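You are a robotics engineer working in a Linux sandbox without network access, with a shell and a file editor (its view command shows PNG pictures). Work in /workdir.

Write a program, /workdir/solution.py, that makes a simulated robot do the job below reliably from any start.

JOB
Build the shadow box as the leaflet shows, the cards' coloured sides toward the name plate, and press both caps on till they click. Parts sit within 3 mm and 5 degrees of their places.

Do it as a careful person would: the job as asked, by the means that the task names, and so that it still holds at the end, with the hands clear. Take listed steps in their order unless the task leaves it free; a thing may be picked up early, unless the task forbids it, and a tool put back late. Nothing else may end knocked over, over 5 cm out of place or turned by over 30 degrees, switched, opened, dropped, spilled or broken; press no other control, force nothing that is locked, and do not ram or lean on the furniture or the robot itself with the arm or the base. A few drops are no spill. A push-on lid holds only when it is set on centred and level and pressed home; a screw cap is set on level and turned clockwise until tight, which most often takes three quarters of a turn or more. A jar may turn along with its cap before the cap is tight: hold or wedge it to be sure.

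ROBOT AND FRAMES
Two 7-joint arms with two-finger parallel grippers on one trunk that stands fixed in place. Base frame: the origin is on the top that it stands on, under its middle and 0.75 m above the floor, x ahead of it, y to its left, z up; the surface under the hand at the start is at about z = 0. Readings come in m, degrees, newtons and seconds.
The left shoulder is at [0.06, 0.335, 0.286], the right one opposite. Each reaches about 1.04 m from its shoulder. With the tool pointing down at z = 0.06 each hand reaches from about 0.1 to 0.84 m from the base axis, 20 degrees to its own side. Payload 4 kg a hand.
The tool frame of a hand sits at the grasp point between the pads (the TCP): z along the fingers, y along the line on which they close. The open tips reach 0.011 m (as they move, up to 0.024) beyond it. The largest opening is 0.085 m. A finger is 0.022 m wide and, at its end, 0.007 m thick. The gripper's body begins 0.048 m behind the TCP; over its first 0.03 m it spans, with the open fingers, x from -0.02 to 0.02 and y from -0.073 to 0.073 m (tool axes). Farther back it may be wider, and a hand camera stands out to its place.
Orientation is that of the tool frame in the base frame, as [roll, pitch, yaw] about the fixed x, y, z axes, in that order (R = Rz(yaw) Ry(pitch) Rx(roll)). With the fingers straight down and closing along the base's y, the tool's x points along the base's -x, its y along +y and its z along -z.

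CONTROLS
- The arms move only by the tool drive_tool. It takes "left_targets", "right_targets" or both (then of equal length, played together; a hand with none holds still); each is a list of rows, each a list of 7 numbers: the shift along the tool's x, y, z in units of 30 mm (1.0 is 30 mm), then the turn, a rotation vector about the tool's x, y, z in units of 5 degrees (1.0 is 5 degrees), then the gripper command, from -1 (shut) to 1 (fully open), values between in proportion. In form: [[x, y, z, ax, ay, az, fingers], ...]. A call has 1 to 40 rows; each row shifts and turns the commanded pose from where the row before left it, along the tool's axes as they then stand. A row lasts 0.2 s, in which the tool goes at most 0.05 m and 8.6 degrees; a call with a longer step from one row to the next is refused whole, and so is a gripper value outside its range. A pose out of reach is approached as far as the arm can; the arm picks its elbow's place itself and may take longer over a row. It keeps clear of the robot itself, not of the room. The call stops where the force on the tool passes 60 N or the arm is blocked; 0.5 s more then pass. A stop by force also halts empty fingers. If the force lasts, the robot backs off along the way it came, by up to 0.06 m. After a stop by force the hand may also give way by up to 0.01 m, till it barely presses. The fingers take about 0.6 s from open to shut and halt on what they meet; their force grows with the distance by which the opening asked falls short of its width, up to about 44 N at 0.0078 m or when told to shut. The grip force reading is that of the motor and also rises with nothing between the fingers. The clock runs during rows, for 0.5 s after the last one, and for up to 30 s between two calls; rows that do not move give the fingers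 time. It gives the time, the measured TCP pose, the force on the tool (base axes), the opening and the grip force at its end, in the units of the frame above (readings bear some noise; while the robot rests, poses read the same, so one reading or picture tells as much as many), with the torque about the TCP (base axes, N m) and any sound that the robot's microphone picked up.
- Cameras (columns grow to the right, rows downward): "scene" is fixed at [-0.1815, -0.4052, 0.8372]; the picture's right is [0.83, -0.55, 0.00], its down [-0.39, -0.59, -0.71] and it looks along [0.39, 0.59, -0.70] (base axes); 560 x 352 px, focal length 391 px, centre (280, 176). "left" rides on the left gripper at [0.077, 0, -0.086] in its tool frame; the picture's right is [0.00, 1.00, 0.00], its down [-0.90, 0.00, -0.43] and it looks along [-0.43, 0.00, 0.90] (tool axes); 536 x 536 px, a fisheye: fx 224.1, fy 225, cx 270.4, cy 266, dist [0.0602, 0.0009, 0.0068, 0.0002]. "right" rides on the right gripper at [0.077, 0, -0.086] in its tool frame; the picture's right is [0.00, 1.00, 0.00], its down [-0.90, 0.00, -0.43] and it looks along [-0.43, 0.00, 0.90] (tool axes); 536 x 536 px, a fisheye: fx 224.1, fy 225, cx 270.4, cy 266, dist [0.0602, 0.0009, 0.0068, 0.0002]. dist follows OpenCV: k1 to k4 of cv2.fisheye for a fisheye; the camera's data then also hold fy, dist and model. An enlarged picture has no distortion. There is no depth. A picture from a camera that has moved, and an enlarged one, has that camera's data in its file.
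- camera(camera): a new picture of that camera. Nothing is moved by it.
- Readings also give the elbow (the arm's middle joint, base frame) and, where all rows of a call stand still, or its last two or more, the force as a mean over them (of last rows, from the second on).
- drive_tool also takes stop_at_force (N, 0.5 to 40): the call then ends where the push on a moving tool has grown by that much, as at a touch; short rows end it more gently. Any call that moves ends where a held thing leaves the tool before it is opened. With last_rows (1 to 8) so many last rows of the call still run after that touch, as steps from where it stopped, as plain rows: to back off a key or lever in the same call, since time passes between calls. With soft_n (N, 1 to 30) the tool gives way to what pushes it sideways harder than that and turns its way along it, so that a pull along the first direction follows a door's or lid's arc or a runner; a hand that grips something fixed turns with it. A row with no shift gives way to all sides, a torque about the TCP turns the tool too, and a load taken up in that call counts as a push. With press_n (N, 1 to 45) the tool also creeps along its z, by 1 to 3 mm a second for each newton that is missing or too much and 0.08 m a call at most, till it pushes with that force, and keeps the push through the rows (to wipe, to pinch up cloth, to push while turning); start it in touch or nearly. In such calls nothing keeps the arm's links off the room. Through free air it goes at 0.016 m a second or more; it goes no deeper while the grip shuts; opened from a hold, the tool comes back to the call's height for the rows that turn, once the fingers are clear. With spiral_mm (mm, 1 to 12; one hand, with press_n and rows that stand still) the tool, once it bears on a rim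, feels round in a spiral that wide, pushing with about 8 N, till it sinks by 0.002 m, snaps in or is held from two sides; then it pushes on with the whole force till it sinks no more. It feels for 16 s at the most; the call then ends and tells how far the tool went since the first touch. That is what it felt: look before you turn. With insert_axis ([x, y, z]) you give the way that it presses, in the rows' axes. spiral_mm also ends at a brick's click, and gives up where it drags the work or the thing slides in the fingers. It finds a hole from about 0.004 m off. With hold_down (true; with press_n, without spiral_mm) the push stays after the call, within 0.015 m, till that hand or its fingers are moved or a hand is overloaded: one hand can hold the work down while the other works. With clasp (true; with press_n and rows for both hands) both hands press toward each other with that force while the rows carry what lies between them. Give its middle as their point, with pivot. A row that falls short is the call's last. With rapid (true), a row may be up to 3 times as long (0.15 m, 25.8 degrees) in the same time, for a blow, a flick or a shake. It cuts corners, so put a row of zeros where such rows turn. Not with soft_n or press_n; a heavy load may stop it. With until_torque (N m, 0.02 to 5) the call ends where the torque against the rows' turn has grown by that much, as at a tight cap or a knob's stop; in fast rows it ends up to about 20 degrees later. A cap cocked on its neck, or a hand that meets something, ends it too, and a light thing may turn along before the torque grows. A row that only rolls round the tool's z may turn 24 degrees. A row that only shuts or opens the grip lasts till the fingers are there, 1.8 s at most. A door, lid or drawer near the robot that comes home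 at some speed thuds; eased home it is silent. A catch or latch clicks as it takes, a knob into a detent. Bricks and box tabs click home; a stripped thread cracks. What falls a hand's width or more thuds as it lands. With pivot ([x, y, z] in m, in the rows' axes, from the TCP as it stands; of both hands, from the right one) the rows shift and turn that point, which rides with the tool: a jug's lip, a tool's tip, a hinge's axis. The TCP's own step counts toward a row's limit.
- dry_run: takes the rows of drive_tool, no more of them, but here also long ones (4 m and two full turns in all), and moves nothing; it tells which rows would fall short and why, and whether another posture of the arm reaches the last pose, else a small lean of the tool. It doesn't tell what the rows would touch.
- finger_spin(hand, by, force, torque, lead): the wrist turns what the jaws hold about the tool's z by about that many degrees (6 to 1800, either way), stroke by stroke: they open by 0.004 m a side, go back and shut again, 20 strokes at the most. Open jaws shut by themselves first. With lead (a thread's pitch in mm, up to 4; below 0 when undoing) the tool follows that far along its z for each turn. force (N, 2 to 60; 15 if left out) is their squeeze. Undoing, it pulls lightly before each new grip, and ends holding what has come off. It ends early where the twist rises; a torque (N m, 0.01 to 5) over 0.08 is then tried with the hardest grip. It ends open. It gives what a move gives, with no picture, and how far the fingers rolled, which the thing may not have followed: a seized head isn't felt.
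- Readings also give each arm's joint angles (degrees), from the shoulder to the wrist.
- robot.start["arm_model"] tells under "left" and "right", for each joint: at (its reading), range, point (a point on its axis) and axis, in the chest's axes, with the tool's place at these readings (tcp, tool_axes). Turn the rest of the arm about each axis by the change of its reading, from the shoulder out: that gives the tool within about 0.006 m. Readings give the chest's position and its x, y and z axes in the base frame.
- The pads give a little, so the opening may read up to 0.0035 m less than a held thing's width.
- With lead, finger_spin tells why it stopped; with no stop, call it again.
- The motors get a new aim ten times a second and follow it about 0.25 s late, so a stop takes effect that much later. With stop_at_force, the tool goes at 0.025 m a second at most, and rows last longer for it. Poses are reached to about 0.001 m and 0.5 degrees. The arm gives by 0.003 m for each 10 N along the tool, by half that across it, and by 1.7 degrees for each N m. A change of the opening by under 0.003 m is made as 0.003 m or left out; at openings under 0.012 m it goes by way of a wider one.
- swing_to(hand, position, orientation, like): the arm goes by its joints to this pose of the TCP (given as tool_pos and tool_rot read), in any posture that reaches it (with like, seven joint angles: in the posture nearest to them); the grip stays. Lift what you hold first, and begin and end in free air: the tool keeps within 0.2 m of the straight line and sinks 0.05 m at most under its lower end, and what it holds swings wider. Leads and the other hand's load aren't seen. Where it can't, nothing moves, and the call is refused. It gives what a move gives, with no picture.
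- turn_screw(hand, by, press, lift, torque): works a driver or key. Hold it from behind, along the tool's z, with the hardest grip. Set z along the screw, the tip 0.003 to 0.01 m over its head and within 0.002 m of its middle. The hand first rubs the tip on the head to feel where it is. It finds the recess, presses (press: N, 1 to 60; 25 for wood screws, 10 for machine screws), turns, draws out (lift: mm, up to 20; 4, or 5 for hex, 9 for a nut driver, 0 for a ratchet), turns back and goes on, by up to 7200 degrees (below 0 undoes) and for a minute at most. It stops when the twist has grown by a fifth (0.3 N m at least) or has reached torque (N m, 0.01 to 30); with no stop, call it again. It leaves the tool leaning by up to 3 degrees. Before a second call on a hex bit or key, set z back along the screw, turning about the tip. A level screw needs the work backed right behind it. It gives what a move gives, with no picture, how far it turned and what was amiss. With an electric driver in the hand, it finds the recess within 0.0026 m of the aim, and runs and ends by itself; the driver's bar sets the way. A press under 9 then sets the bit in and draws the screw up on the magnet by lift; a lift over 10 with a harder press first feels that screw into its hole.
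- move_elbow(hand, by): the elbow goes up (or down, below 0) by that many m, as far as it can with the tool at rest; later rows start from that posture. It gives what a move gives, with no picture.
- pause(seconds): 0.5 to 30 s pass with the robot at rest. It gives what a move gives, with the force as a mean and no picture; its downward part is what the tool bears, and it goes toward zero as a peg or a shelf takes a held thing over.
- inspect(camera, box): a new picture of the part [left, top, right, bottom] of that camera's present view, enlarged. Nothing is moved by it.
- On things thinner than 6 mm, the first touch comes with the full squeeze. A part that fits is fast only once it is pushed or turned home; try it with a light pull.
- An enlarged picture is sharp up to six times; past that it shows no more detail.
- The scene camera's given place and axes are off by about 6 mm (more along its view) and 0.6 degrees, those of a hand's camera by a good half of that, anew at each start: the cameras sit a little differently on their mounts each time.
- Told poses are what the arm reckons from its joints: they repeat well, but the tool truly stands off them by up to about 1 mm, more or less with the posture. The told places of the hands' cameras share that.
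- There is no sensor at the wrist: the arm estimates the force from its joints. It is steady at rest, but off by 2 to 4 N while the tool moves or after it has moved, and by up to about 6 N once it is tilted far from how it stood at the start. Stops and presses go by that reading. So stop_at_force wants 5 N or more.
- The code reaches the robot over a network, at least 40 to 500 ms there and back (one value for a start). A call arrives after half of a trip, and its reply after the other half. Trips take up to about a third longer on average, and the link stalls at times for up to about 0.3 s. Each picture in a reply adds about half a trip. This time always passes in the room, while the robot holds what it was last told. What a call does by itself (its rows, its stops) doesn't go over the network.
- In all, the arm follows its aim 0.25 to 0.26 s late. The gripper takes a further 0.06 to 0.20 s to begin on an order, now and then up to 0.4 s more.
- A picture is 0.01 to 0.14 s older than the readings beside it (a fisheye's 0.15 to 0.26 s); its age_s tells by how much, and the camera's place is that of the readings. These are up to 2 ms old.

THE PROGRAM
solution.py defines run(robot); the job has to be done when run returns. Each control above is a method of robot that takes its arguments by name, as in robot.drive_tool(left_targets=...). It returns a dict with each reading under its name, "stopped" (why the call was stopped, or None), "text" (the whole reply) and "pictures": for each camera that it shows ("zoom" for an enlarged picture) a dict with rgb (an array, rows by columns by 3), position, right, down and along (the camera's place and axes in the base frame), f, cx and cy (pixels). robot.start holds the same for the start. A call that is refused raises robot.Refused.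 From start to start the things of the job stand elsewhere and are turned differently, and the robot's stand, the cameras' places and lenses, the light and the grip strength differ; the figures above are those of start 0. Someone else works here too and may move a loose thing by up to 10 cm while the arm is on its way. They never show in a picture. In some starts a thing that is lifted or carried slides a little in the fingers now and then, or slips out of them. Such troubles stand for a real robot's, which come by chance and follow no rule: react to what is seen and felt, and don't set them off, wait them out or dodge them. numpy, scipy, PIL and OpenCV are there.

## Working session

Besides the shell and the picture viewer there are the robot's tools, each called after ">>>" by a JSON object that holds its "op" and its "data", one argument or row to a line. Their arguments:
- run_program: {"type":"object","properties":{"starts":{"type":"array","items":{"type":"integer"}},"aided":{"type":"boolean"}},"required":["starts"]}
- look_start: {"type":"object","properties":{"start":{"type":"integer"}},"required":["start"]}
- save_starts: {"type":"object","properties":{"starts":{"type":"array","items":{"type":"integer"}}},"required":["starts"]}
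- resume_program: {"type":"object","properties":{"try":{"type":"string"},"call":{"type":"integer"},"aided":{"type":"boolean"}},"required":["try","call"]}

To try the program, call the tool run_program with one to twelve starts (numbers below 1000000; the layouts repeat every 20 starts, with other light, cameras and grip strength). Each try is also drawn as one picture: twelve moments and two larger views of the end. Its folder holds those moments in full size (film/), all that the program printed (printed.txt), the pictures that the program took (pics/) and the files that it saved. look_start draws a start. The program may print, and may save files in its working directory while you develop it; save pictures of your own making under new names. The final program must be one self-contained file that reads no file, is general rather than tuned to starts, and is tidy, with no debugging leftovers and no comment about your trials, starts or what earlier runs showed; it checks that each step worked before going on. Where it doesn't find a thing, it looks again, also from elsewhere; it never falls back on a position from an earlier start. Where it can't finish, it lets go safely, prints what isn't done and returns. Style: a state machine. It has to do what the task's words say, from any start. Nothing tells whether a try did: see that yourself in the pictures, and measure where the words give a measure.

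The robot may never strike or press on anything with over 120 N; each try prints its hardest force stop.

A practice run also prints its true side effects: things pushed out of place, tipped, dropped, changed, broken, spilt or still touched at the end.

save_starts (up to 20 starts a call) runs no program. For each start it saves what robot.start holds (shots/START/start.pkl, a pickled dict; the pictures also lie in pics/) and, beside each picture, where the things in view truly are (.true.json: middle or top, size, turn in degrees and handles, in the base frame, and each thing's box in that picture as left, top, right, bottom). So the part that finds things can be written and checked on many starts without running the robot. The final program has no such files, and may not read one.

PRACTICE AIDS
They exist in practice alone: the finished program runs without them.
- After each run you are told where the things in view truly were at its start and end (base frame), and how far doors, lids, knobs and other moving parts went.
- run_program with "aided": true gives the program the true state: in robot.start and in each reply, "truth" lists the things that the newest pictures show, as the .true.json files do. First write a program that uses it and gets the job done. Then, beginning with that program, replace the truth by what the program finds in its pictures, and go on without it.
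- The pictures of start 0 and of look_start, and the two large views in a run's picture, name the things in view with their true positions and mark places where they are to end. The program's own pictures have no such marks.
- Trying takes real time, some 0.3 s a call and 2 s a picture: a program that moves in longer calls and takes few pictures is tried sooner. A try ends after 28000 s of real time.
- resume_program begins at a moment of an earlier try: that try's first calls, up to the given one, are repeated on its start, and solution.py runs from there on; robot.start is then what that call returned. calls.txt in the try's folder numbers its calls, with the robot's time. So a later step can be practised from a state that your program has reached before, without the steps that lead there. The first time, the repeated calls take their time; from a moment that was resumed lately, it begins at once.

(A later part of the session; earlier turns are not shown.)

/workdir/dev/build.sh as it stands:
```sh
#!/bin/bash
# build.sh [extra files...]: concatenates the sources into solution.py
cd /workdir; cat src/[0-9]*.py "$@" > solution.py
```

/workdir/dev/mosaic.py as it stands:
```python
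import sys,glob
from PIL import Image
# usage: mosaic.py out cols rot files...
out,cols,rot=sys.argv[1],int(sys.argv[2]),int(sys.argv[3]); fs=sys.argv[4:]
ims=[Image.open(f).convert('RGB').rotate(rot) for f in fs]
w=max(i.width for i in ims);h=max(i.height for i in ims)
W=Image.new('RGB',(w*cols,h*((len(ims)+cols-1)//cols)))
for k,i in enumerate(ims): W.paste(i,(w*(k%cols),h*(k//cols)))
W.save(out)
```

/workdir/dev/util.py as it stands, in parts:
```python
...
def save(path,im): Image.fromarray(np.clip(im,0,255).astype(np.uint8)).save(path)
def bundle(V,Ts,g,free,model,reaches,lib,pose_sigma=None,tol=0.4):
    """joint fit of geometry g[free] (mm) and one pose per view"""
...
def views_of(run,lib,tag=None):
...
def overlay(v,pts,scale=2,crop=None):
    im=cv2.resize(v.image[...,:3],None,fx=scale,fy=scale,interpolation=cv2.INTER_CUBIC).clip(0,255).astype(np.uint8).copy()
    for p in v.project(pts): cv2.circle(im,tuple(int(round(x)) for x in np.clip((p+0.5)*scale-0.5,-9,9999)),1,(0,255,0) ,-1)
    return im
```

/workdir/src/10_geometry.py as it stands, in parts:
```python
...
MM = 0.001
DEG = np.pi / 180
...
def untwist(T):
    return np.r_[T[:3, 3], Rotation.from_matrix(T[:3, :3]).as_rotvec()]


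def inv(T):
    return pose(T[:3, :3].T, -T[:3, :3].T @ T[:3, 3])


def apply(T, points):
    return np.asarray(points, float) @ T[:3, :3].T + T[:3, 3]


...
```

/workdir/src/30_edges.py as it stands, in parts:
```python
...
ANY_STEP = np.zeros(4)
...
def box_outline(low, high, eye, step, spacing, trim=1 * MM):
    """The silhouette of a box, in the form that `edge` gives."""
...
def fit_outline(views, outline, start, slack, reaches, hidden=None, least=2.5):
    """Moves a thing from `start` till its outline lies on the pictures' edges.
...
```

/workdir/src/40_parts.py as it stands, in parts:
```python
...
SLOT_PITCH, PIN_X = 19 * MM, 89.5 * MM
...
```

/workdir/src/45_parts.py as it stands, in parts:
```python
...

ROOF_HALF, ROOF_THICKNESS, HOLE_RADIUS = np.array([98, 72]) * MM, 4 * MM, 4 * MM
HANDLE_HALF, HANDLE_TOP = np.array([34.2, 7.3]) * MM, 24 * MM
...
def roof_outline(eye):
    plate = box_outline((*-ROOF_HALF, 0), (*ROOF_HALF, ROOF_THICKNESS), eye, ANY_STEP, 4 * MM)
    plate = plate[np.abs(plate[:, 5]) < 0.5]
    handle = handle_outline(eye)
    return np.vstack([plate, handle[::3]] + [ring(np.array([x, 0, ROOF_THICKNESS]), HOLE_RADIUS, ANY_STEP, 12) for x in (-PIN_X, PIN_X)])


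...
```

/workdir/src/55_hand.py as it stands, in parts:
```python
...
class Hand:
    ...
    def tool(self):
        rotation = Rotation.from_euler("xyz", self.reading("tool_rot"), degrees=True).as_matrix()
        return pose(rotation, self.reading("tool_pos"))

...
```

```bash
cd /workdir && for s in 0 8; do echo == $s; grep -v "   view" runs/012_start$s/log.txt | cut -c1-420 | grep -v solve_mount; done; for s in 1 12; do echo == $s; grep -v "   view" runs/012_start$s/log.txt | cut -c1-300 | grep -v solve_mount | tail -22| grep -v "^  "; done
```

```text
== 0
next_part 0.0 [array([  -0.3,   25.9,   42.2,   78.9,  -17.2,   81.6, -137.9]), array([ 49.1,  25.9,   0. ,  82. ,   0. ,  72.2, 130.8])]
find_frame 0.0 [array([  -0.3,   25.9,   42.2,   78.9,  -17.2,   81.6, -137.9]), array([ 49.1,  25.9,   0. ,  82. ,   0. ,  72.2, 130.8])]
    search (0.54, array([210. , 117.5]), 80) (0.48, array([195., 120.]), 80) (0.43, array([277.5, 220. ]), -108)
    search (0.73, array([208. , 119.5]), 80) (0.52, array([194. , 121.5]), 82) (0.5, array([226. , 117.5]), 80)
next_part 34.4 [array([ 60. ,  23.7, -21.2,  80.3,   8.6,  77.6, -41.4])]
find_roof 34.4 [array([ 60. ,  23.7, -21.2,  80.3,   8.6,  77.6, -41.4])]
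    search (0.91, array([ 327.5, -142.5]), 92) (0.82, array([ 327.5, -127.5]), 92) (0.81, array([ 327.5, -157.5]), 92)
    search (1.0, array([ 328.5, -141.5]), 96)
    lock_roof [ 328.42 -141.3    16.34    0.92   -0.29   95.2 ]
reach 42.3 [array([ -5.7, -23.4,   0.6, 109.5,  -8.4,  85.6,  46.3])]
    make_plans 55 [('right', array([ 0.  ,  0.  , 31.62, -0.  ,  0.  ,  0.  ]), -16, 0)]
pick 48.5 [array([ 31.9,  24.1,  -2.5, 125.9,   0.1,  30. ,  61. ])]
roof [-0.74 -0.74  1.42  0.31  0.84 -0.1 ] 0.8520710059171598
    drive right {'stop_at_force': 10} None F [1.5 0.1 1.5] gap 0.04 err [-0.16 -0.74 -0.36 -0.16  0.13 -0.29] None
gap 0.0161
carry 58.7 [array([ 33.2,  11.5,  -1.6, 116.8,   0. ,  52.2,  60.1])]
line_up 61.3 [array([66.8, 23.1, -6.1, 99.7,  2.7, 57.4,  5.5])]
frame 0.9905660377358491 [ 0.11 -0.36  0.    0.    0.    0.05]
roof [-0.03  0.52 -0.08 -0.75  0.18  0.4 ] 0.8903225806451613
lay_roof 63.7 [array([67.7, 29.3, -6.2, 89.5,  2.9, 61.1,  4.7])]
    drive right {'stop_at_force': 7} None F [0.2 0.8 1.7] gap 0.0161 err [ 0.48 -0.38 -0.6  -0.1  -0.05  0.24] None
short 1.8661728307267367
roof [-0.04 -0.03 -0.15 -0.04 -0.11 -0.01] 0.864516129032258
roof [ 0.99 -0.12  1.31 -0.46  0.16 -0.38] 0.861271676300578
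next_part 72.7 [array([67.6, 28.5, -6.6, 87.8,  3.1, 63.8,  4.1])]
find_caps 72.7 [array([67.6, 28.5, -6.6, 87.8,  3.1, 63.8,  4.1])]
    search (0.54, array([ 233., -219.]), 0) (0.53, array([ 219.5, -180. ]), 0) (0.2, array([57.5, 37.5]), 0) (0.2, array([585.5, -54. ]), 0) (0.19, array([584., -87.]), 0) (0.19, array([591.5, -75. ]), 0) (0.19, array([ 584. , -118.5]), 0) (0.19, array([ 588.5, -105. ]), 0)
    search (0.8, array([ 234., -220.]), 0)
    lock_cap [ 233.73 -219.76    5.12    1.06    0.86    0.01]
    search (0.92, array([ 234.5, -221. ]), 0)
    lock_cap [ 234.4  -220.13    7.93   -0.03    0.15   -0.  ]
caps [array([ 233.73, -219.76,    5.12,    1.06,    0.86,    0.01]), array([ 234.4 , -220.13,    7.93,   -0.03,    0.15,   -0.  ])]
reach 85.7 [array([  5.7,  -0.9,  -5.3, 133.6, -14.4,  52.3, 118.2])]
    make_plans 614 [('left', array([ 0.  ,  0.  , 32.42, -0.  ,  0.  ,  0.  ]), 19, 0)]
    search (0.28, array([128.64, 148.87]), 77) (0.28, array([128.64, 134.87]), 77) (0.27, array([124.64, 120.87]), 85)
    search (0.25, array([156.64, 142.87]), 85) (0.24, array([160.64, 156.87]), 71) (0.24, array([150.64, 110.87]), 89)
    search (0.3, array([124.64, 150.87]), 91) (0.28, array([126.64, 184.87]), 81) (0.28, array([124.64, 164.87]), 83)
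    search (0.28, array([130.64, 128.87]), 77) (0.28, array([124.64,  96.87]), 85) (0.27, array([130.64, 114.87]), 79)
Traceback (most recent call last):
  File "solution.py", line 1454, in run
    try: state=state()
               ~~~~~^^
  File "solution.py", line 1302, in reach
    self.use(hand)
    ~~~~~~~~^^^^^^
  File "solution.py", line 1206, in use
    self.calibrate(hand)
    ~~~~~~~~~~~~~~^^^^^^
  File "solution.py", line 1241, in calibrate
    raise Trouble(f"the {hand.side} camera doesn't see the frame well")
<run_path>.Trouble: the left camera doesn't see the frame well

== 8
next_part 0.0 [array([ 33.4,  -2.8,   6. ,  94.6,   0.3,  88.2, 152.6]), array([  4.8,  19.4, -33. ,  78.9,  10.4,  84.8, 142.8])]
find_frame 0.0 [array([ 33.4,  -2.8,   6. ,  94.6,   0.3,  88.2, 152.6]), array([  4.8,  19.4, -33. ,  78.9,  10.4,  84.8, 142.8])]
    search (0.6, array([197.5, -12.5]), 144) (0.49, array([205.,  -0.]), 148) (0.45, array([190., -25.]), 144)
next_part 46.8 [array([ 59.2,   4.2, -10.2, 103.8,   0.8,  72.1, -29.7])]
find_roof 46.8 [array([ 59.2,   4.2, -10.2, 103.8,   0.8,  72.1, -29.7])]
    search (0.85, array([ 292.5, -265. ]), 88) (0.84, array([ 180. , -352.5]), 88) (0.8, array([ 180. , -337.5]), 92)
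    search (1.0, array([ 292., -264.]), 90)
    lock_roof [ 292.18 -265.09   16.48    0.46   -0.     90.48]
reach 55.0 [array([ -5.1, -23.2,   1.3, 108.7,  -8.3,  86.3,  46.2])]
    make_plans 14 [('left', array([ -0.  ,  -0.  ,  31.62,  -0.  ,  -0.  , 180.01]), -124, 0)]
pick 107.9 [array([68. , 56.5, -1.2, 56.2,  1.1, 67.8, 20.2])]
roof [ 0.26 -0.67  1.   -0.54  0.23 -0.33] 0.8439306358381503
    drive left {'stop_at_force': 10} None F [-0.7  0.4  1.4] gap 0.0404 err [ 0.19  0.17  0.29 -0.26 -0.23 -0.08] None
gap 0.016
carry 117.5 [array([68. , 51.3, -2. , 47.2,  2. , 81.7, 20.4])]
line_up 121.7 [array([ 39.2,  25.4, -34.2, 101.6,  16.6,  58. , 133.5])]
frame 0.9905660377358491 [ 0.11  0.19  0.    0.    0.   -0.04]
roof [ 0.07  0.64 -6.51  0.34  0.41  0.1 ] 0.7875
lay_roof 124.8 [array([ 39.6,  19.2, -36.8, 109.5,  14.2,  55.5, 130.6])]
    drive left {'stop_at_force': 7} None F [0.4 1.1 0.7] gap 0.016 err [-0.24  0.23 -0.    0.02  0.07  0.04] None
short 1.4694298012362106
roof [-0.02 -0.01 -0.11 -0.03  0.19 -0.02] 0.7888198757763976
roof [ 0.36 -0.33  1.23 -0.08 -0.01 -0.08] 0.8636363636363636
next_part 131.8 [array([ 38.6,  17.8, -38.1, 108. ,  13.5,  57.9, 131.1])]
find_caps 131.8 [array([ 38.6,  17.8, -38.1, 108. ,  13.5,  57.9, 131.1])]
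    search (0.87, array([ 171.5, -384. ]), 0) (0.38, array([ 194., -210.]), 0) (0.2, array([ 105.5, -592.5]), 0) (0.2, array([ 119., -588.]), 0) (0.19, array([ 117.5, -451.5]), 0) (0.19, array([117.5, -78. ]), 0) (0.19, array([ 134. , -589.5]), 0) (0.19, array([  57.5, -592.5]), 0)
    search (0.9, array([ 170.5, -383. ]), 0)
    lock_cap [ 169.45 -373.59    4.76   90.32    3.03    3.01]
    search (0.57, array([ 194., -209.]), 0)
    lock_cap [ 193.43 -208.96    6.73   -0.01   -0.11    0.  ]
caps [array([ 169.45, -373.59,    4.76,   90.32,    3.03,    3.01]), array([ 193.43, -208.96,    6.73,   -0.01,   -0.11,    0.  ])]
reach 175.5 [array([ 10.8,  -0.6,   1.1, 132.4, -11.1,  56.6, 137.1])]
    make_plans 530 [('left', array([  0.  ,  -0.  ,  32.42,  -0.  ,   0.  , -90.01]), 27, 0)]
pick 206.3 [array([74.6, 46.4, -2.4, 80.5,  2.1, 53.3, 12.2])]
cap [ 0.87  0.25  0.55  0.01  0.2  -0.  ] 0.92
    drive left {'stop_at_force': 10} None F [0.5 2.3 1.2] gap 0.0336 err [ 0.32 -0.18  0.25 -0.11 -0.1   0.1 ] None
gap 0.018
carry 216.1 [array([74.5, 38.4, -2.5, 72.4,  1.6, 69.2, 13.3])]
line_up 218.2 [array([65.5, 23.4,  5.7, 99. , -2.6, 57.8,  4.5])]
cap [ 0.35 -0.28  1.36  0.03 -0.17  0.  ] 0.9565217391304348
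press_cap 220.9 [array([65.3, 24.8,  5.6, 96.9, -2.8, 58.5,  4.6])]
    drive left {'stop_at_force': 7} stopped in row 10 (left hand): the force on the tool changed by as much as was asked; the commanded pose now lies on the row's line, as far along as the tool got F [-1.3  1.4  1.2] gap 0.0176 err [ 0.06 -0.23 -3.13 -0.04  0.13 -0.16] None
short 3.1448217993178815
    drive left {'press_n': 35, 'insert_axis': [-0.005235963831419579, -0.0034906035662377183, 0.9999801999887293]} None F [-3.4  8.9 34.2] gap 0.0176 err [ 1.61 -0.45  8.61  0.1   0.3  -0.1 ] None
clock: 228.2
left_tool_pos: [0.2726, -0.0631, 0.1563]
left_tool_rot: [179.9, -0.6, -63.8]
left_contact_force: [-3.4, 8.9, 34.2]
left_mean force: [-3.25, 7.49, 27.25]
left_torque: [-0.16, 0.07, 0.04]
left_finger_gap: 0.0176
left_grasp_force: 23.2
left_joint angles: [64.6, 27.6, 4.7, 100.3, -2.9, 51.7, 5.1]
left_elbow: [0.1492, 0.156, 0.659]
right_tool_pos: [0.2604, -0.6596, 0.3602]
right_tool_rot: [-180.0, 0.2, -179.9]
right_contact_force: [-2.5, 1.3, -1.0]
right_mean force: [-2.56, 1.27, -0.91]
right_torque: [-0.15, -0.26, 0.14]
right_finger_gap: 0.0852
right_grasp_force: 0.0
right_joint angles: [-54.0, 9.8, 6.2, 85.9, -1.2, 84.3, -119.7]
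right_elbow: [0.0979, -0.3921, 0.6999]
left joints allow a turn about the tool's z of: [230.0, -220.0]
chest position: [0.0, 0.0001, 0.2858]
chest axes: [[1.0, 0.0, 0.0003], [0.0, 1.0, -0.0001], [-0.0003, 0.0001, 1.0]]
heard: snap short -5.452576784940765
    drive left {} fell short F [1.1 0.6 0.7] gap 0.0336 err [-1.25 -0.11 16.79  0.1   0.   -0.  ] None
Traceback (most recent call last):
  File "solution.py", line 1454, in run
    try: state=state()
               ~~~~~^^
  File "solution.py", line 1409, in press_cap
    self.let_go(cap.opening)
    ~~~~~~~~~~~^^^^^^^^^^^^^
  File "solution.py", line 1375, in let_go
    hand.go(raised(hand.aim, 0.05))
    ~~~~~~~^^^^^^^^^^^^^^^^^^^^^^^^
  File "solution.py", line 873, in go
    raise Trouble(f"the {self.side} hand was stopped: {stop}")
<run_path>.Trouble: the left hand was stopped: fell short

== 1
next_part 0.0 [array([ -7.2,  14.4, -38.7,  83.6,   8.9,  85.2, 148.6]), array([-40.8,  33.6, -77. ,  91.9,  33.1,  81.2, 140.5])]
find_frame 0.0 [array([ -7.2,  14.4, -38.7,  83.6,   8.9,  85.2, 148.6]), array([-40.8,  33.6, -77. ,  91.9,  33.1,  81.2, 140.5])]
next_part 50.9 [array([ 50.3,   1.6, -11.4, 105.4,   0.5,  73.1, -21.9])]
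find_roof 50.9 [array([ 50.3,   1.6, -11.4, 105.4,   0.5,  73.1, -21.9])]
reach 58.4 [array([ -4.9, -23.5,   0.9, 107.7,  -8.2,  87.5,  45.5])]
Traceback (most recent call last):
<run_path>.Trouble: no hand can carry the roof to its place

== 12
short 1.7530727923180667
roof [-0.07 -0.17  0.03 -0.08  0.18 -0.12] 0.8598726114649682
roof [ 0.27 -0.07  1.21 -0.36  0.03 -0.38] 0.8505747126436781
next_part 94.7 [array([ 61.1,  20.3,  -9.8, 101.3,   4. ,  58.5,  17.6])]
find_caps 94.7 [array([ 61.1,  20.3,  -9.8, 101.3,   4. ,  58.5,  17.6])]
caps [array([ 176.  , -332.96,    3.5 ,   -2.62,   -1.44,    0.03]), array([ 246.56, -308.44,    4.23,    0.91,    0.74,    0.01])]
reach 111.2 [array([-22. ,   3. ,  -2.6, 127.6,  -9. ,  59. , 144.8])]
Traceback (most recent call last):
<run_path>.Trouble: no hand can carry the left cap to its place
```

```bash
cd /workdir && ls runs/012_start8/pics | tail -22 | tr '\n' ' '; tail -22 runs/012_start8/calls.txt | tr '\n' ';'; python dev/mosaic.py /tmp/m.png 3 0 $(ls runs/012_start8/pics/*.png | tail -6)
```

```text
076_zoom.json 076_zoom.png 080_zoom.json 080_zoom.png 087_zoom.json 087_zoom.png 092_zoom.json 092_zoom.png 098_zoom.json 098_zoom.png 108_zoom.json 108_zoom.png 117_zoom.json 117_zoom.png 118_zoom.json 118_zoom.png 121_zoom.json 121_zoom.png 123_zoom.json 123_zoom.png 125_zoom.json 125_zoom.png 84 206.3 s drive_tool;85 206.5 s dry_run;86 208.0 s drive_tool;87 208.2 s inspect;88 209.7 s drive_tool;89 211.4 s drive_tool;90 213.3 s drive_tool;91 214.6 s drive_tool;92 216.1 s drive_tool;93 218.2 s drive_tool;94 219.3 s drive_tool;95 219.5 s inspect;96 219.8 s inspect;97 220.9 s drive_tool;98 222.0 s drive_tool;99 222.2 s inspect;100 225.2 s drive_tool;101 225.4 s inspect;102 228.2 s drive_tool;103 228.4 s inspect;104 230.7 s drive_tool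;105 232.0 s drive_tool;
```

View /tmp/m.png

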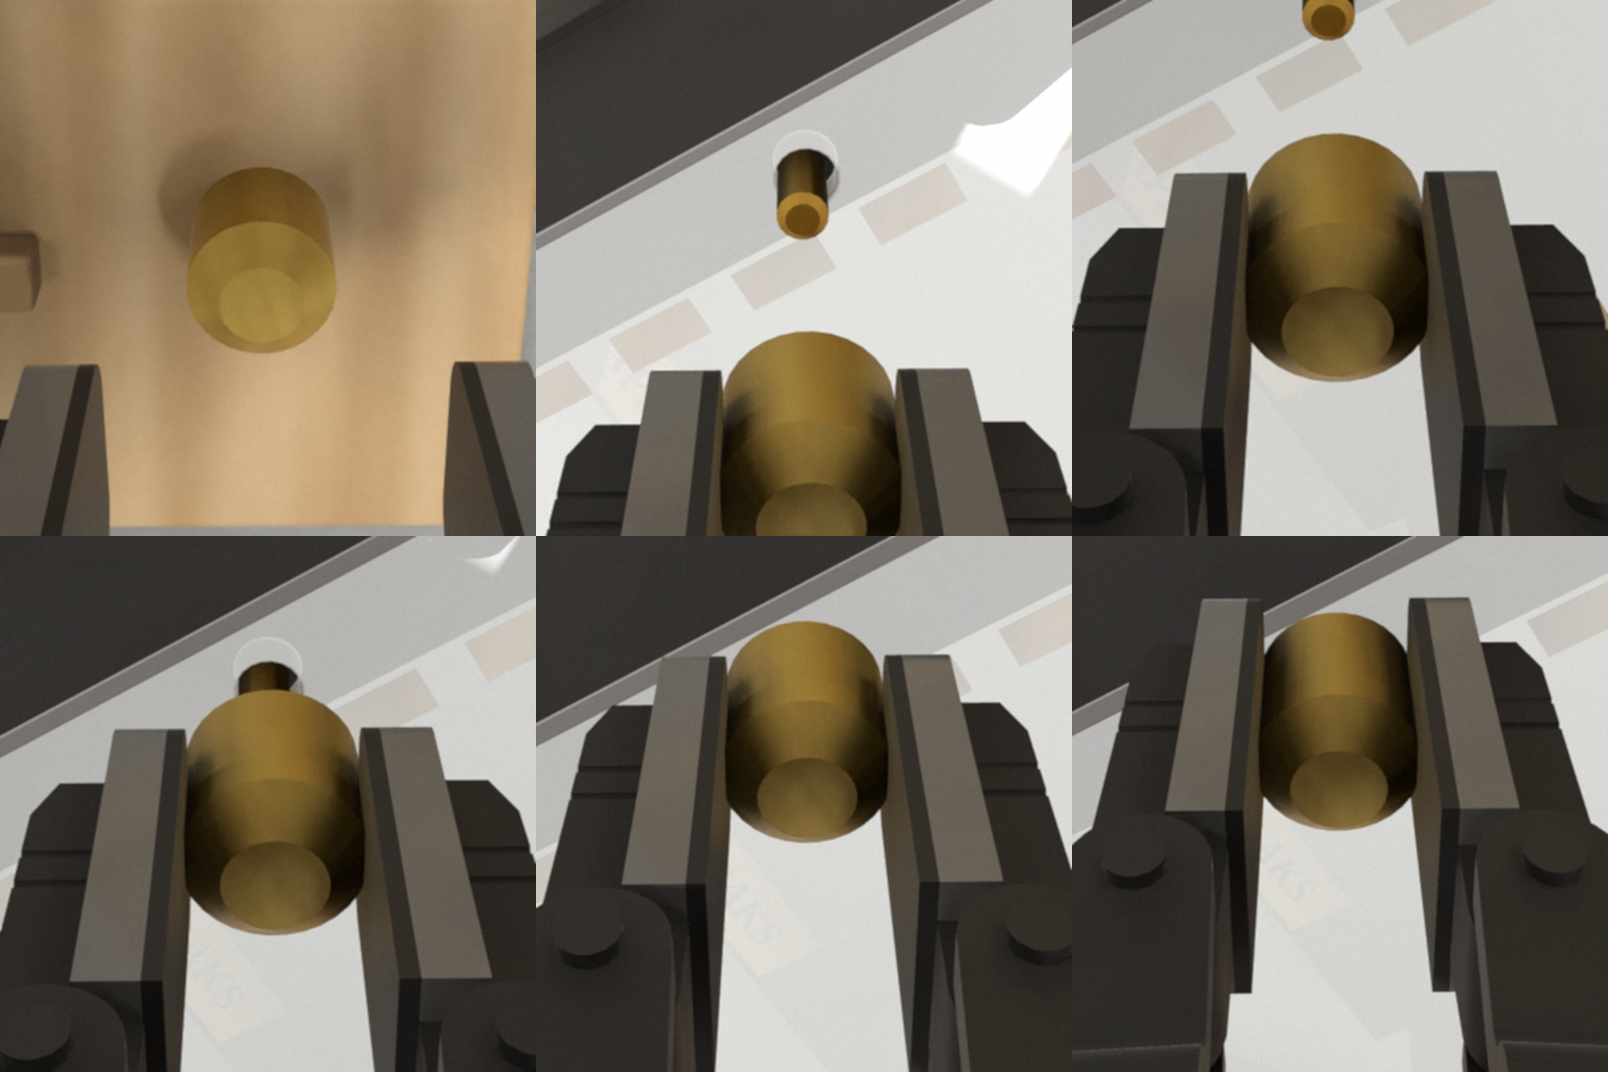

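```bash
cd /workdir && cat > solution.py <<'EOF'
import numpy as np
def run(robot):
    g=[-1.0]
    def d(tag,dz,n,rest=0,**o):
        r=robot.drive_tool(left_targets=[[0,0,dz/30/n,0,0,0,g[0]]]*n+[[0,0,0,0,0,0,g[0]]]*rest,**o)
        print(tag,r['clock'],r['left_tool_pos'],r['left_contact_force'],r['left_finger_gap'],r['left_grasp_force'],r.get('heard'),r['stopped'])
        return r
    d('rest',0,1)
    for i in range(10):
        r=d('down',2,1,1)
        if r['left_contact_force'][2]>5: break
    g[0]=2*26/85-1
    d('open',0,4)
    d('up',-18,2,1)
    g[0]=-1
    d('shut',0,4)
    d('touch',20,10,stop_at_force=6)
    for f in (8,14,20,30,40):
        r=d('press%d'%f,0,8,press_n=f)
        d('  rest',0,2)
    print(r['text'],list(r))
    for i in range(8): d('up',-3,1,1)
EOF
```

```text
(no output)
```

>>> {"op": "resume_program", "data": {
  "try": "012_start8",
  "call": 98
}}

```text
start 8: the program ran to its end; ended at 265 s after 31 calls; force stops 0; side effects: none; picture: runs/013_start8/film.png
truly, at the start (base frame, m): shadow box frame middle [0.203, -0.003, 0.071], turned 146.0 degrees; blue sky card middle [0.384, 0.257, 0.063], turned -89.0 degrees; pink ridge card middle [0.24, 0.254, 0.063], turned -89.0 degrees; orange ridge card middle [0.312, 0.256, 0.063], turned -89.0 degrees; red ridge card middle [0.168, 0.252, 0.063], turned -89.0 degrees; purple ridge card middle [0.348, 0.256, 0.063], turned -89.0 degrees; teal ridge card middle [0.204, 0.253, 0.063], turned -89.0 degrees; gold window card middle [0.276, 0.255, 0.063], turned -89.0 degrees; frosted roof middle [0.293, -0.265, 0.028], turned -90.0 degrees; gold pin cap middle [0.194, -0.209, 0.018], turned 16.0 degrees; gold pin cap middle [0.171, -0.384, 0.009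], turned 0.0 degrees; shadow box leaflet middle [0.533, 0.049, 0.133], turned -88.0 degrees; card stand middle [0.276, 0.255, 0.015], turned -89.0 degrees; roof board middle [0.268, -0.265, 0.008], turned -90.0 degrees
truly, at the end (base frame, m): shadow box frame middle [0.203, -0.003, 0.071], turned 146.0 degrees; blue sky card middle [0.384, 0.257, 0.063], turned -89.0 degrees; pink ridge card middle [0.24, 0.254, 0.063], turned -89.0 degrees; orange ridge card middle [0.312, 0.256, 0.063], turned -89.0 degrees; red ridge card middle [0.168, 0.252, 0.063], turned -89.0 degrees; purple ridge card middle [0.348, 0.256, 0.063], turned -89.0 degrees; teal ridge card middle [0.204, 0.253, 0.063], turned -89.0 degrees; gold window card middle [0.276, 0.255, 0.063], turned -89.0 degrees; frosted roof middle [0.197, -0.013, 0.139], turned 146.0 degrees; gold pin cap middle [0.272, -0.062, 0.143], turned 55.0 degrees; gold pin cap middle [0.171, -0.384, 0.009], turned 0.0 degrees; roof board middle [0.268, -0.265, 0.008], turned -90.0 degrees; shadow box leaflet middle [0.533, 0.049, 0.133], turned -88.0 degrees; card stand middle [0.276, 0.255, 0.015], turned -89.0 degrees
ss14 244.4 [0.2717, -0.0624, 0.1765] [-1.5, 3.0, 14.0] 0.0 12.8 None None
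  rest 245.5 [0.2717, -0.0624, 0.1765] [-1.5, 2.9, 14.0] 0.0 12.8 None None
press20 247.8 [0.2718, -0.0625, 0.1764] [-2.3, 4.5, 19.8] 0.0 13.4 None None
  rest 248.9 [0.2718, -0.0626, 0.1764] [-2.3, 4.3, 19.9] 0.0 12.8 None None
press30 251.2 [0.2721, -0.0631, 0.1762] [-2.2, 7.3, 29.6] 0.0 12.9 None None
  rest 252.4 [0.2721, -0.0632, 0.1762] [-2.0, 7.1, 29.4] 0.0 13.4 None None
press40 254.7 [0.2733, -0.0644, 0.1763] [-1.6, 7.7, 40.4] 0.0 12.7 None None
  rest 255.8 [0.2731, -0.0646, 0.1763] [-1.8, 7.4, 40.5] 0.0 12.7 None None
clock: 254.7
left_tool_pos: [0.2733, -0.0644, 0.1763]
left_tool_rot: [179.9, -1.0, -63.8]
left_contact_force: [-1.6, 7.7, 40.4]
left_mean force: [-1.72, 7.68, 39.2]
left_torque: [-0.07, 0.27, 0.02]
left_finger_gap: 0.0
left_grasp_force: 12.7
left_joint angles: [64.5, 25.9, 4.5, 98.8, -2.6, 54.4, 4.9]
left_elbow: [0.1439, 0.1661, 0.664]
right_tool_pos: [0.2604, -0.6596, 0.3603]
right_tool_rot: [-180.0, 0.2, -179.9]
right_contact_force: [-2.8, 1.4, -0.7]
right_mean force: [-2.72, 1.26, -0.66]
right_torque: [-0.16, -0.3, 0.14]
right_finger_gap: 0.0852
right_grasp_force: 0.0
right_joint angles: [-54.0, 9.8, 6.2, 85.9, -1.2, 84.3, -119.7]
right_elbow: [0.0982, -0.392, 0.7001]
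left joints allow a turn about the tool's z of: [230.0, -220.0]
chest position: [0.0, 0.0001, 0.2858]
chest axes: [[1.0, 0.0, 0.0004], [0.0, 1.0, -0.0001], [-0.0004, 0.0001, 1.0]] ['stopped', 'text', 'clock', 'left_tool_pos', 'left_tool_rot', 'left_contact_force', 'left_mean force', 'left_torque', 'left_finger_gap', 'left_grasp_force', 'left_joint angles', 'left_elbow', 'right_tool_pos', 'right_tool_rot', 'right_contact_force', 'right_mean force', 'right_torque', 'right_finger_gap', 'right_grasp_force', 'right_joint angles', 'right_elbow', "left joints allow a turn about the tool's z of", 'chest position', 'chest axes', 'pictures']
up 256.9 [0.2726, -0.0638, 0.1761] [-2.5, 4.5, 33.9] 0.0 12.8 None None
up 258.0 [0.2728, -0.064, 0.1762] [-2.2, 4.6, 30.6] 0.0 13.1 None None
up 259.1 [0.2728, -0.0641, 0.1762] [-1.5, 3.4, 25.0] 0.0 13.3 None None
up 260.2 [0.2728, -0.0639, 0.1763] [-0.6, 0.3, 19.0] 0.0 13.1 None None
up 261.3 [0.2728, -0.0638, 0.1763] [0.1, 0.5, 13.4] 0.0 13.2 None None
up 262.4 [0.2726, -0.0636, 0.1764] [1.0, -1.3, 7.5] 0.0 13.0 None None
up 263.5 [0.2722, -0.0629, 0.1763] [0.9, -1.3, 2.8] 0.0 12.5 None None
up 264.6 [0.2711, -0.0615, 0.1783] [0.2, -0.7, 0.2] 0.0 18.6 None None
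```

```bash
cd /workdir && head -24 runs/013_start8/printed.txt | cut -c1-200
```

```text
rest 222.9 [0.2713, -0.0619, 0.1781] [-0.3, 0.3, 0.3] 0.0176 22.9 None None
down 224.0 [0.2712, -0.062, 0.1756] [0.2, 0.2, 0.3] 0.0176 23.0 None None
down 225.1 [0.2712, -0.0619, 0.1735] [-0.1, -0.2, 0.4] 0.0176 22.7 None None
down 226.2 [0.2715, -0.0618, 0.1715] [0.7, 0.4, 0.8] 0.0176 23.1 None None
down 227.3 [0.2716, -0.0619, 0.1702] [0.9, 0.7, 0.9] 0.0176 22.7 None None
down 228.4 [0.2715, -0.0617, 0.168] [0.8, 0.7, 0.7] 0.0176 22.7 None None
down 229.5 [0.2712, -0.0617, 0.1658] [0.4, 0.7, 1.2] 0.0176 23.1 None None
down 230.6 [0.2714, -0.0619, 0.1649] [0.2, 1.0, 2.7] 0.0176 22.9 None None
down 231.7 [0.2715, -0.062, 0.1648] [-0.1, 1.9, 6.5] 0.0176 23.1 None None
open 233.9 [0.2714, -0.0619, 0.1649] [-0.1, 0.3, 0.3] 0.0268 0.1 None None
up 235.2 [0.2714, -0.0621, 0.1798] [-1.3, 2.0, -1.0] 0.0268 0.1 None None
shut 237.1 [0.2715, -0.0622, 0.1798] [-0.8, 1.9, -0.9] 0.0 18.9 None None
touch 238.7 [0.2716, -0.0622, 0.1776] [0.1, 1.6, -0.2] 0.0 13.3 None stopped in row 5 (left hand): the force on the tool changed by as much as was asked; the commanded pose now lies on the row's line,
press8 241.0 [0.2718, -0.0622, 0.1765] [-1.1, 3.3, 8.8] 0.0 12.0 snap None
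  rest 242.1 [0.2717, -0.0623, 0.1765] [-1.2, 3.3, 8.6] 0.0 13.0 None None
press14 244.4 [0.2717, -0.0624, 0.1765] [-1.5, 3.0, 14.0] 0.0 12.8 None None
  rest 245.5 [0.2717, -0.0624, 0.1765] [-1.5, 2.9, 14.0] 0.0 12.8 None None
press20 247.8 [0.2718, -0.0625, 0.1764] [-2.3, 4.5, 19.8] 0.0 13.4 None None
  rest 248.9 [0.2718, -0.0626, 0.1764] [-2.3, 4.3, 19.9] 0.0 12.8 None None
press30 251.2 [0.2721, -0.0631, 0.1762] [-2.2, 7.3, 29.6] 0.0 12.9 None None
  rest 252.4 [0.2721, -0.0632, 0.1762] [-2.0, 7.1, 29.4] 0.0 13.4 None None
press40 254.7 [0.2733, -0.0644, 0.1763] [-1.6, 7.7, 40.4] 0.0 12.7 None None
  rest 255.8 [0.2731, -0.0646, 0.1763] [-1.8, 7.4, 40.5] 0.0 12.7 None None
clock: 254.7
```

```bash
cd /workdir && sed -i 's/ROOF_HALF, ROOF_THICKNESS, HOLE_RADIUS = np.array(\[98, 72\]) \* MM, 4 \* MM, 4 \* MM/ROOF_HALF, ROOF_THICKNESS, HOLE_RADIUS = np.array([98, 72]) * MM, 6 * MM, 4 * MM/' src/45_parts.py && dev/build.sh && cp solution.py dev/lib.py && cat > dev/t_roof.py <<'EOF'
import sys; sys.path.insert(0,'dev')
from util import *; from lib import *; import lib
S6=np.array([1e3,1e3,1e3,57.3,57.3,57.3]); np.set_printoptions(suppress=True,linewidth=170,precision=2)
VV=[];TT=[];G=[]
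for s in (0,8,12):
  for v in views_of(f'runs/012_start{s}',lib):
    j=v.meta['job']; p=j['part']
    if p is None or p['name']!='roof' or v.tag not in('pick','line_up','lay_roof') : continue
    g=p['pose'] if v.tag=='pick' else (v.tool@p['held'] if p['held'] is not None else j['frame']@j['seat'])
    T,sh=fit_outline([v],roof_outline,g,[4*MM]*3+[3*DEG]*3,np.array([6,4,2.5,1.5,1,.7,.5])*MM,least=1.5)
    print(s,v.tag,untwist(inv(g)@T)*S6,round(sh,2),round(T[2,3]*1e3,1)); VV.append(v); TT.append(T)
def model(g,eye):
    plate=box_outline((-g[0]*MM,-g[1]*MM,0),(g[0]*MM,g[1]*MM,g[2]*MM),eye,ANY_STEP,1e-9+4*MM) if 0 else None
    e=roof_outline(eye).copy(); x,y,z=e[:,:3].T.copy()
    handle=(np.abs(x)<0.04)&(np.abs(y)<0.01); hole=(np.abs(np.abs(x)-PIN_X)<0.0045)&(np.abs(y)<0.0045); plate=~handle&~hole
    e[:,2]=np.interp(z,[0,ROOF_THICKNESS,HANDLE_TOP],[0,g[0]*MM,g[1]*MM])
    e[handle,0]*=g[2]*MM/HANDLE_HALF[0]; e[handle,1]*=g[3]*MM/HANDLE_HALF[1]
    c=np.sign(x[hole])*PIN_X; e[hole,0]=np.sign(c)*g[5]*MM+(x[hole]-c)*g[4]*MM/HOLE_RADIUS; e[hole,1]*=g[4]*MM/HOLE_RADIUS
    return e
g,TT=bundle(VV,TT,np.array([6,24,34.2,7.3,4,89.5]),np.arange(5),model,[1,.7,.5],lib)
print([round(T[2,3]*1e3,1) for T in TT])
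ims=[cv2.resize(overlay(v,apply(T,model(g,apply(inv(T),v.eye))[:,:3]),2),(536,536),interpolation=cv2.INTER_AREA) for v,T in zip(VV[:5],TT)]
ims.append(ims[0]*0)
save('/tmp/m.png',np.vstack([np.hstack(ims[i:i+3]) for i in range(0,len(ims),3)]))
EOF
python dev/t_roof.py
```

```text
0 pick [-0.77 -0.78 -0.57  0.4   0.84 -0.09] 0.85 15.7
0 line_up [-0.04  0.51 -2.08 -0.8   0.19  0.38] 0.88 161.0
0 line_up [-0.04  0.53 -2.08 -0.79  0.19  0.39] 0.88 161.0
0 lay_roof [-0.04  0.01 -2.14 -0.09 -0.11 -0.02] 0.86 126.2
0 lay_roof [ 0.98 -0.09 -0.68 -0.55  0.16 -0.39] 0.86 125.8
8 pick [ 0.26 -0.63 -0.99 -0.64  0.23 -0.31] 0.84 15.5
8 line_up [ 0.18  0.29 -7.69  0.07  0.44  0.14] 0.66 154.0
8 line_up [ 0.19  0.45 -7.7  -0.09  0.45  0.16] 0.71 154.0
8 lay_roof [-0.03  0.02 -2.11 -0.08  0.2  -0.01] 0.79 125.9
8 lay_roof [ 0.36 -0.35 -0.77 -0.05 -0.01 -0.08] 0.81 125.7
12 pick [ 4.28  0.92  0.28 -0.31  0.95 -0.1 ] 0.82 15.3
12 line_up [ 0.11 -0.22 -1.8   0.41 -0.13 -0.24] 0.84 160.3
12 line_up [ 0.1   0.14 -1.74 -0.05 -0.1  -0.3 ] 0.8 160.4
12 lay_roof [-0.08  0.14 -1.94 -0.46  0.2  -0.17] 0.84 126.3
12 lay_roof [ 0.26 -0.04 -0.78 -0.45  0.03 -0.39] 0.84 125.7
1 [5.87, 24.18, 33.93, 7.66, 3.86, 89.5] 0.109
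0.7 [5.84, 24.13, 33.9, 7.69, 3.86, 89.5] 0.113
0.5 [5.84, 24.13, 33.9, 7.7, 3.85, 89.5] 0.114
[np.float64(15.9), np.float64(161.1), np.float64(161.1), np.float64(126.4), np.float64(125.9), np.float64(15.6), np.float64(153.2), np.float64(153.2), np.float64(126.0), np.float64(125.8), np.float64(15.4), np.float64(160.5), np.float64(160.5), np.float64(126.4), np.float64(125.8)]
```

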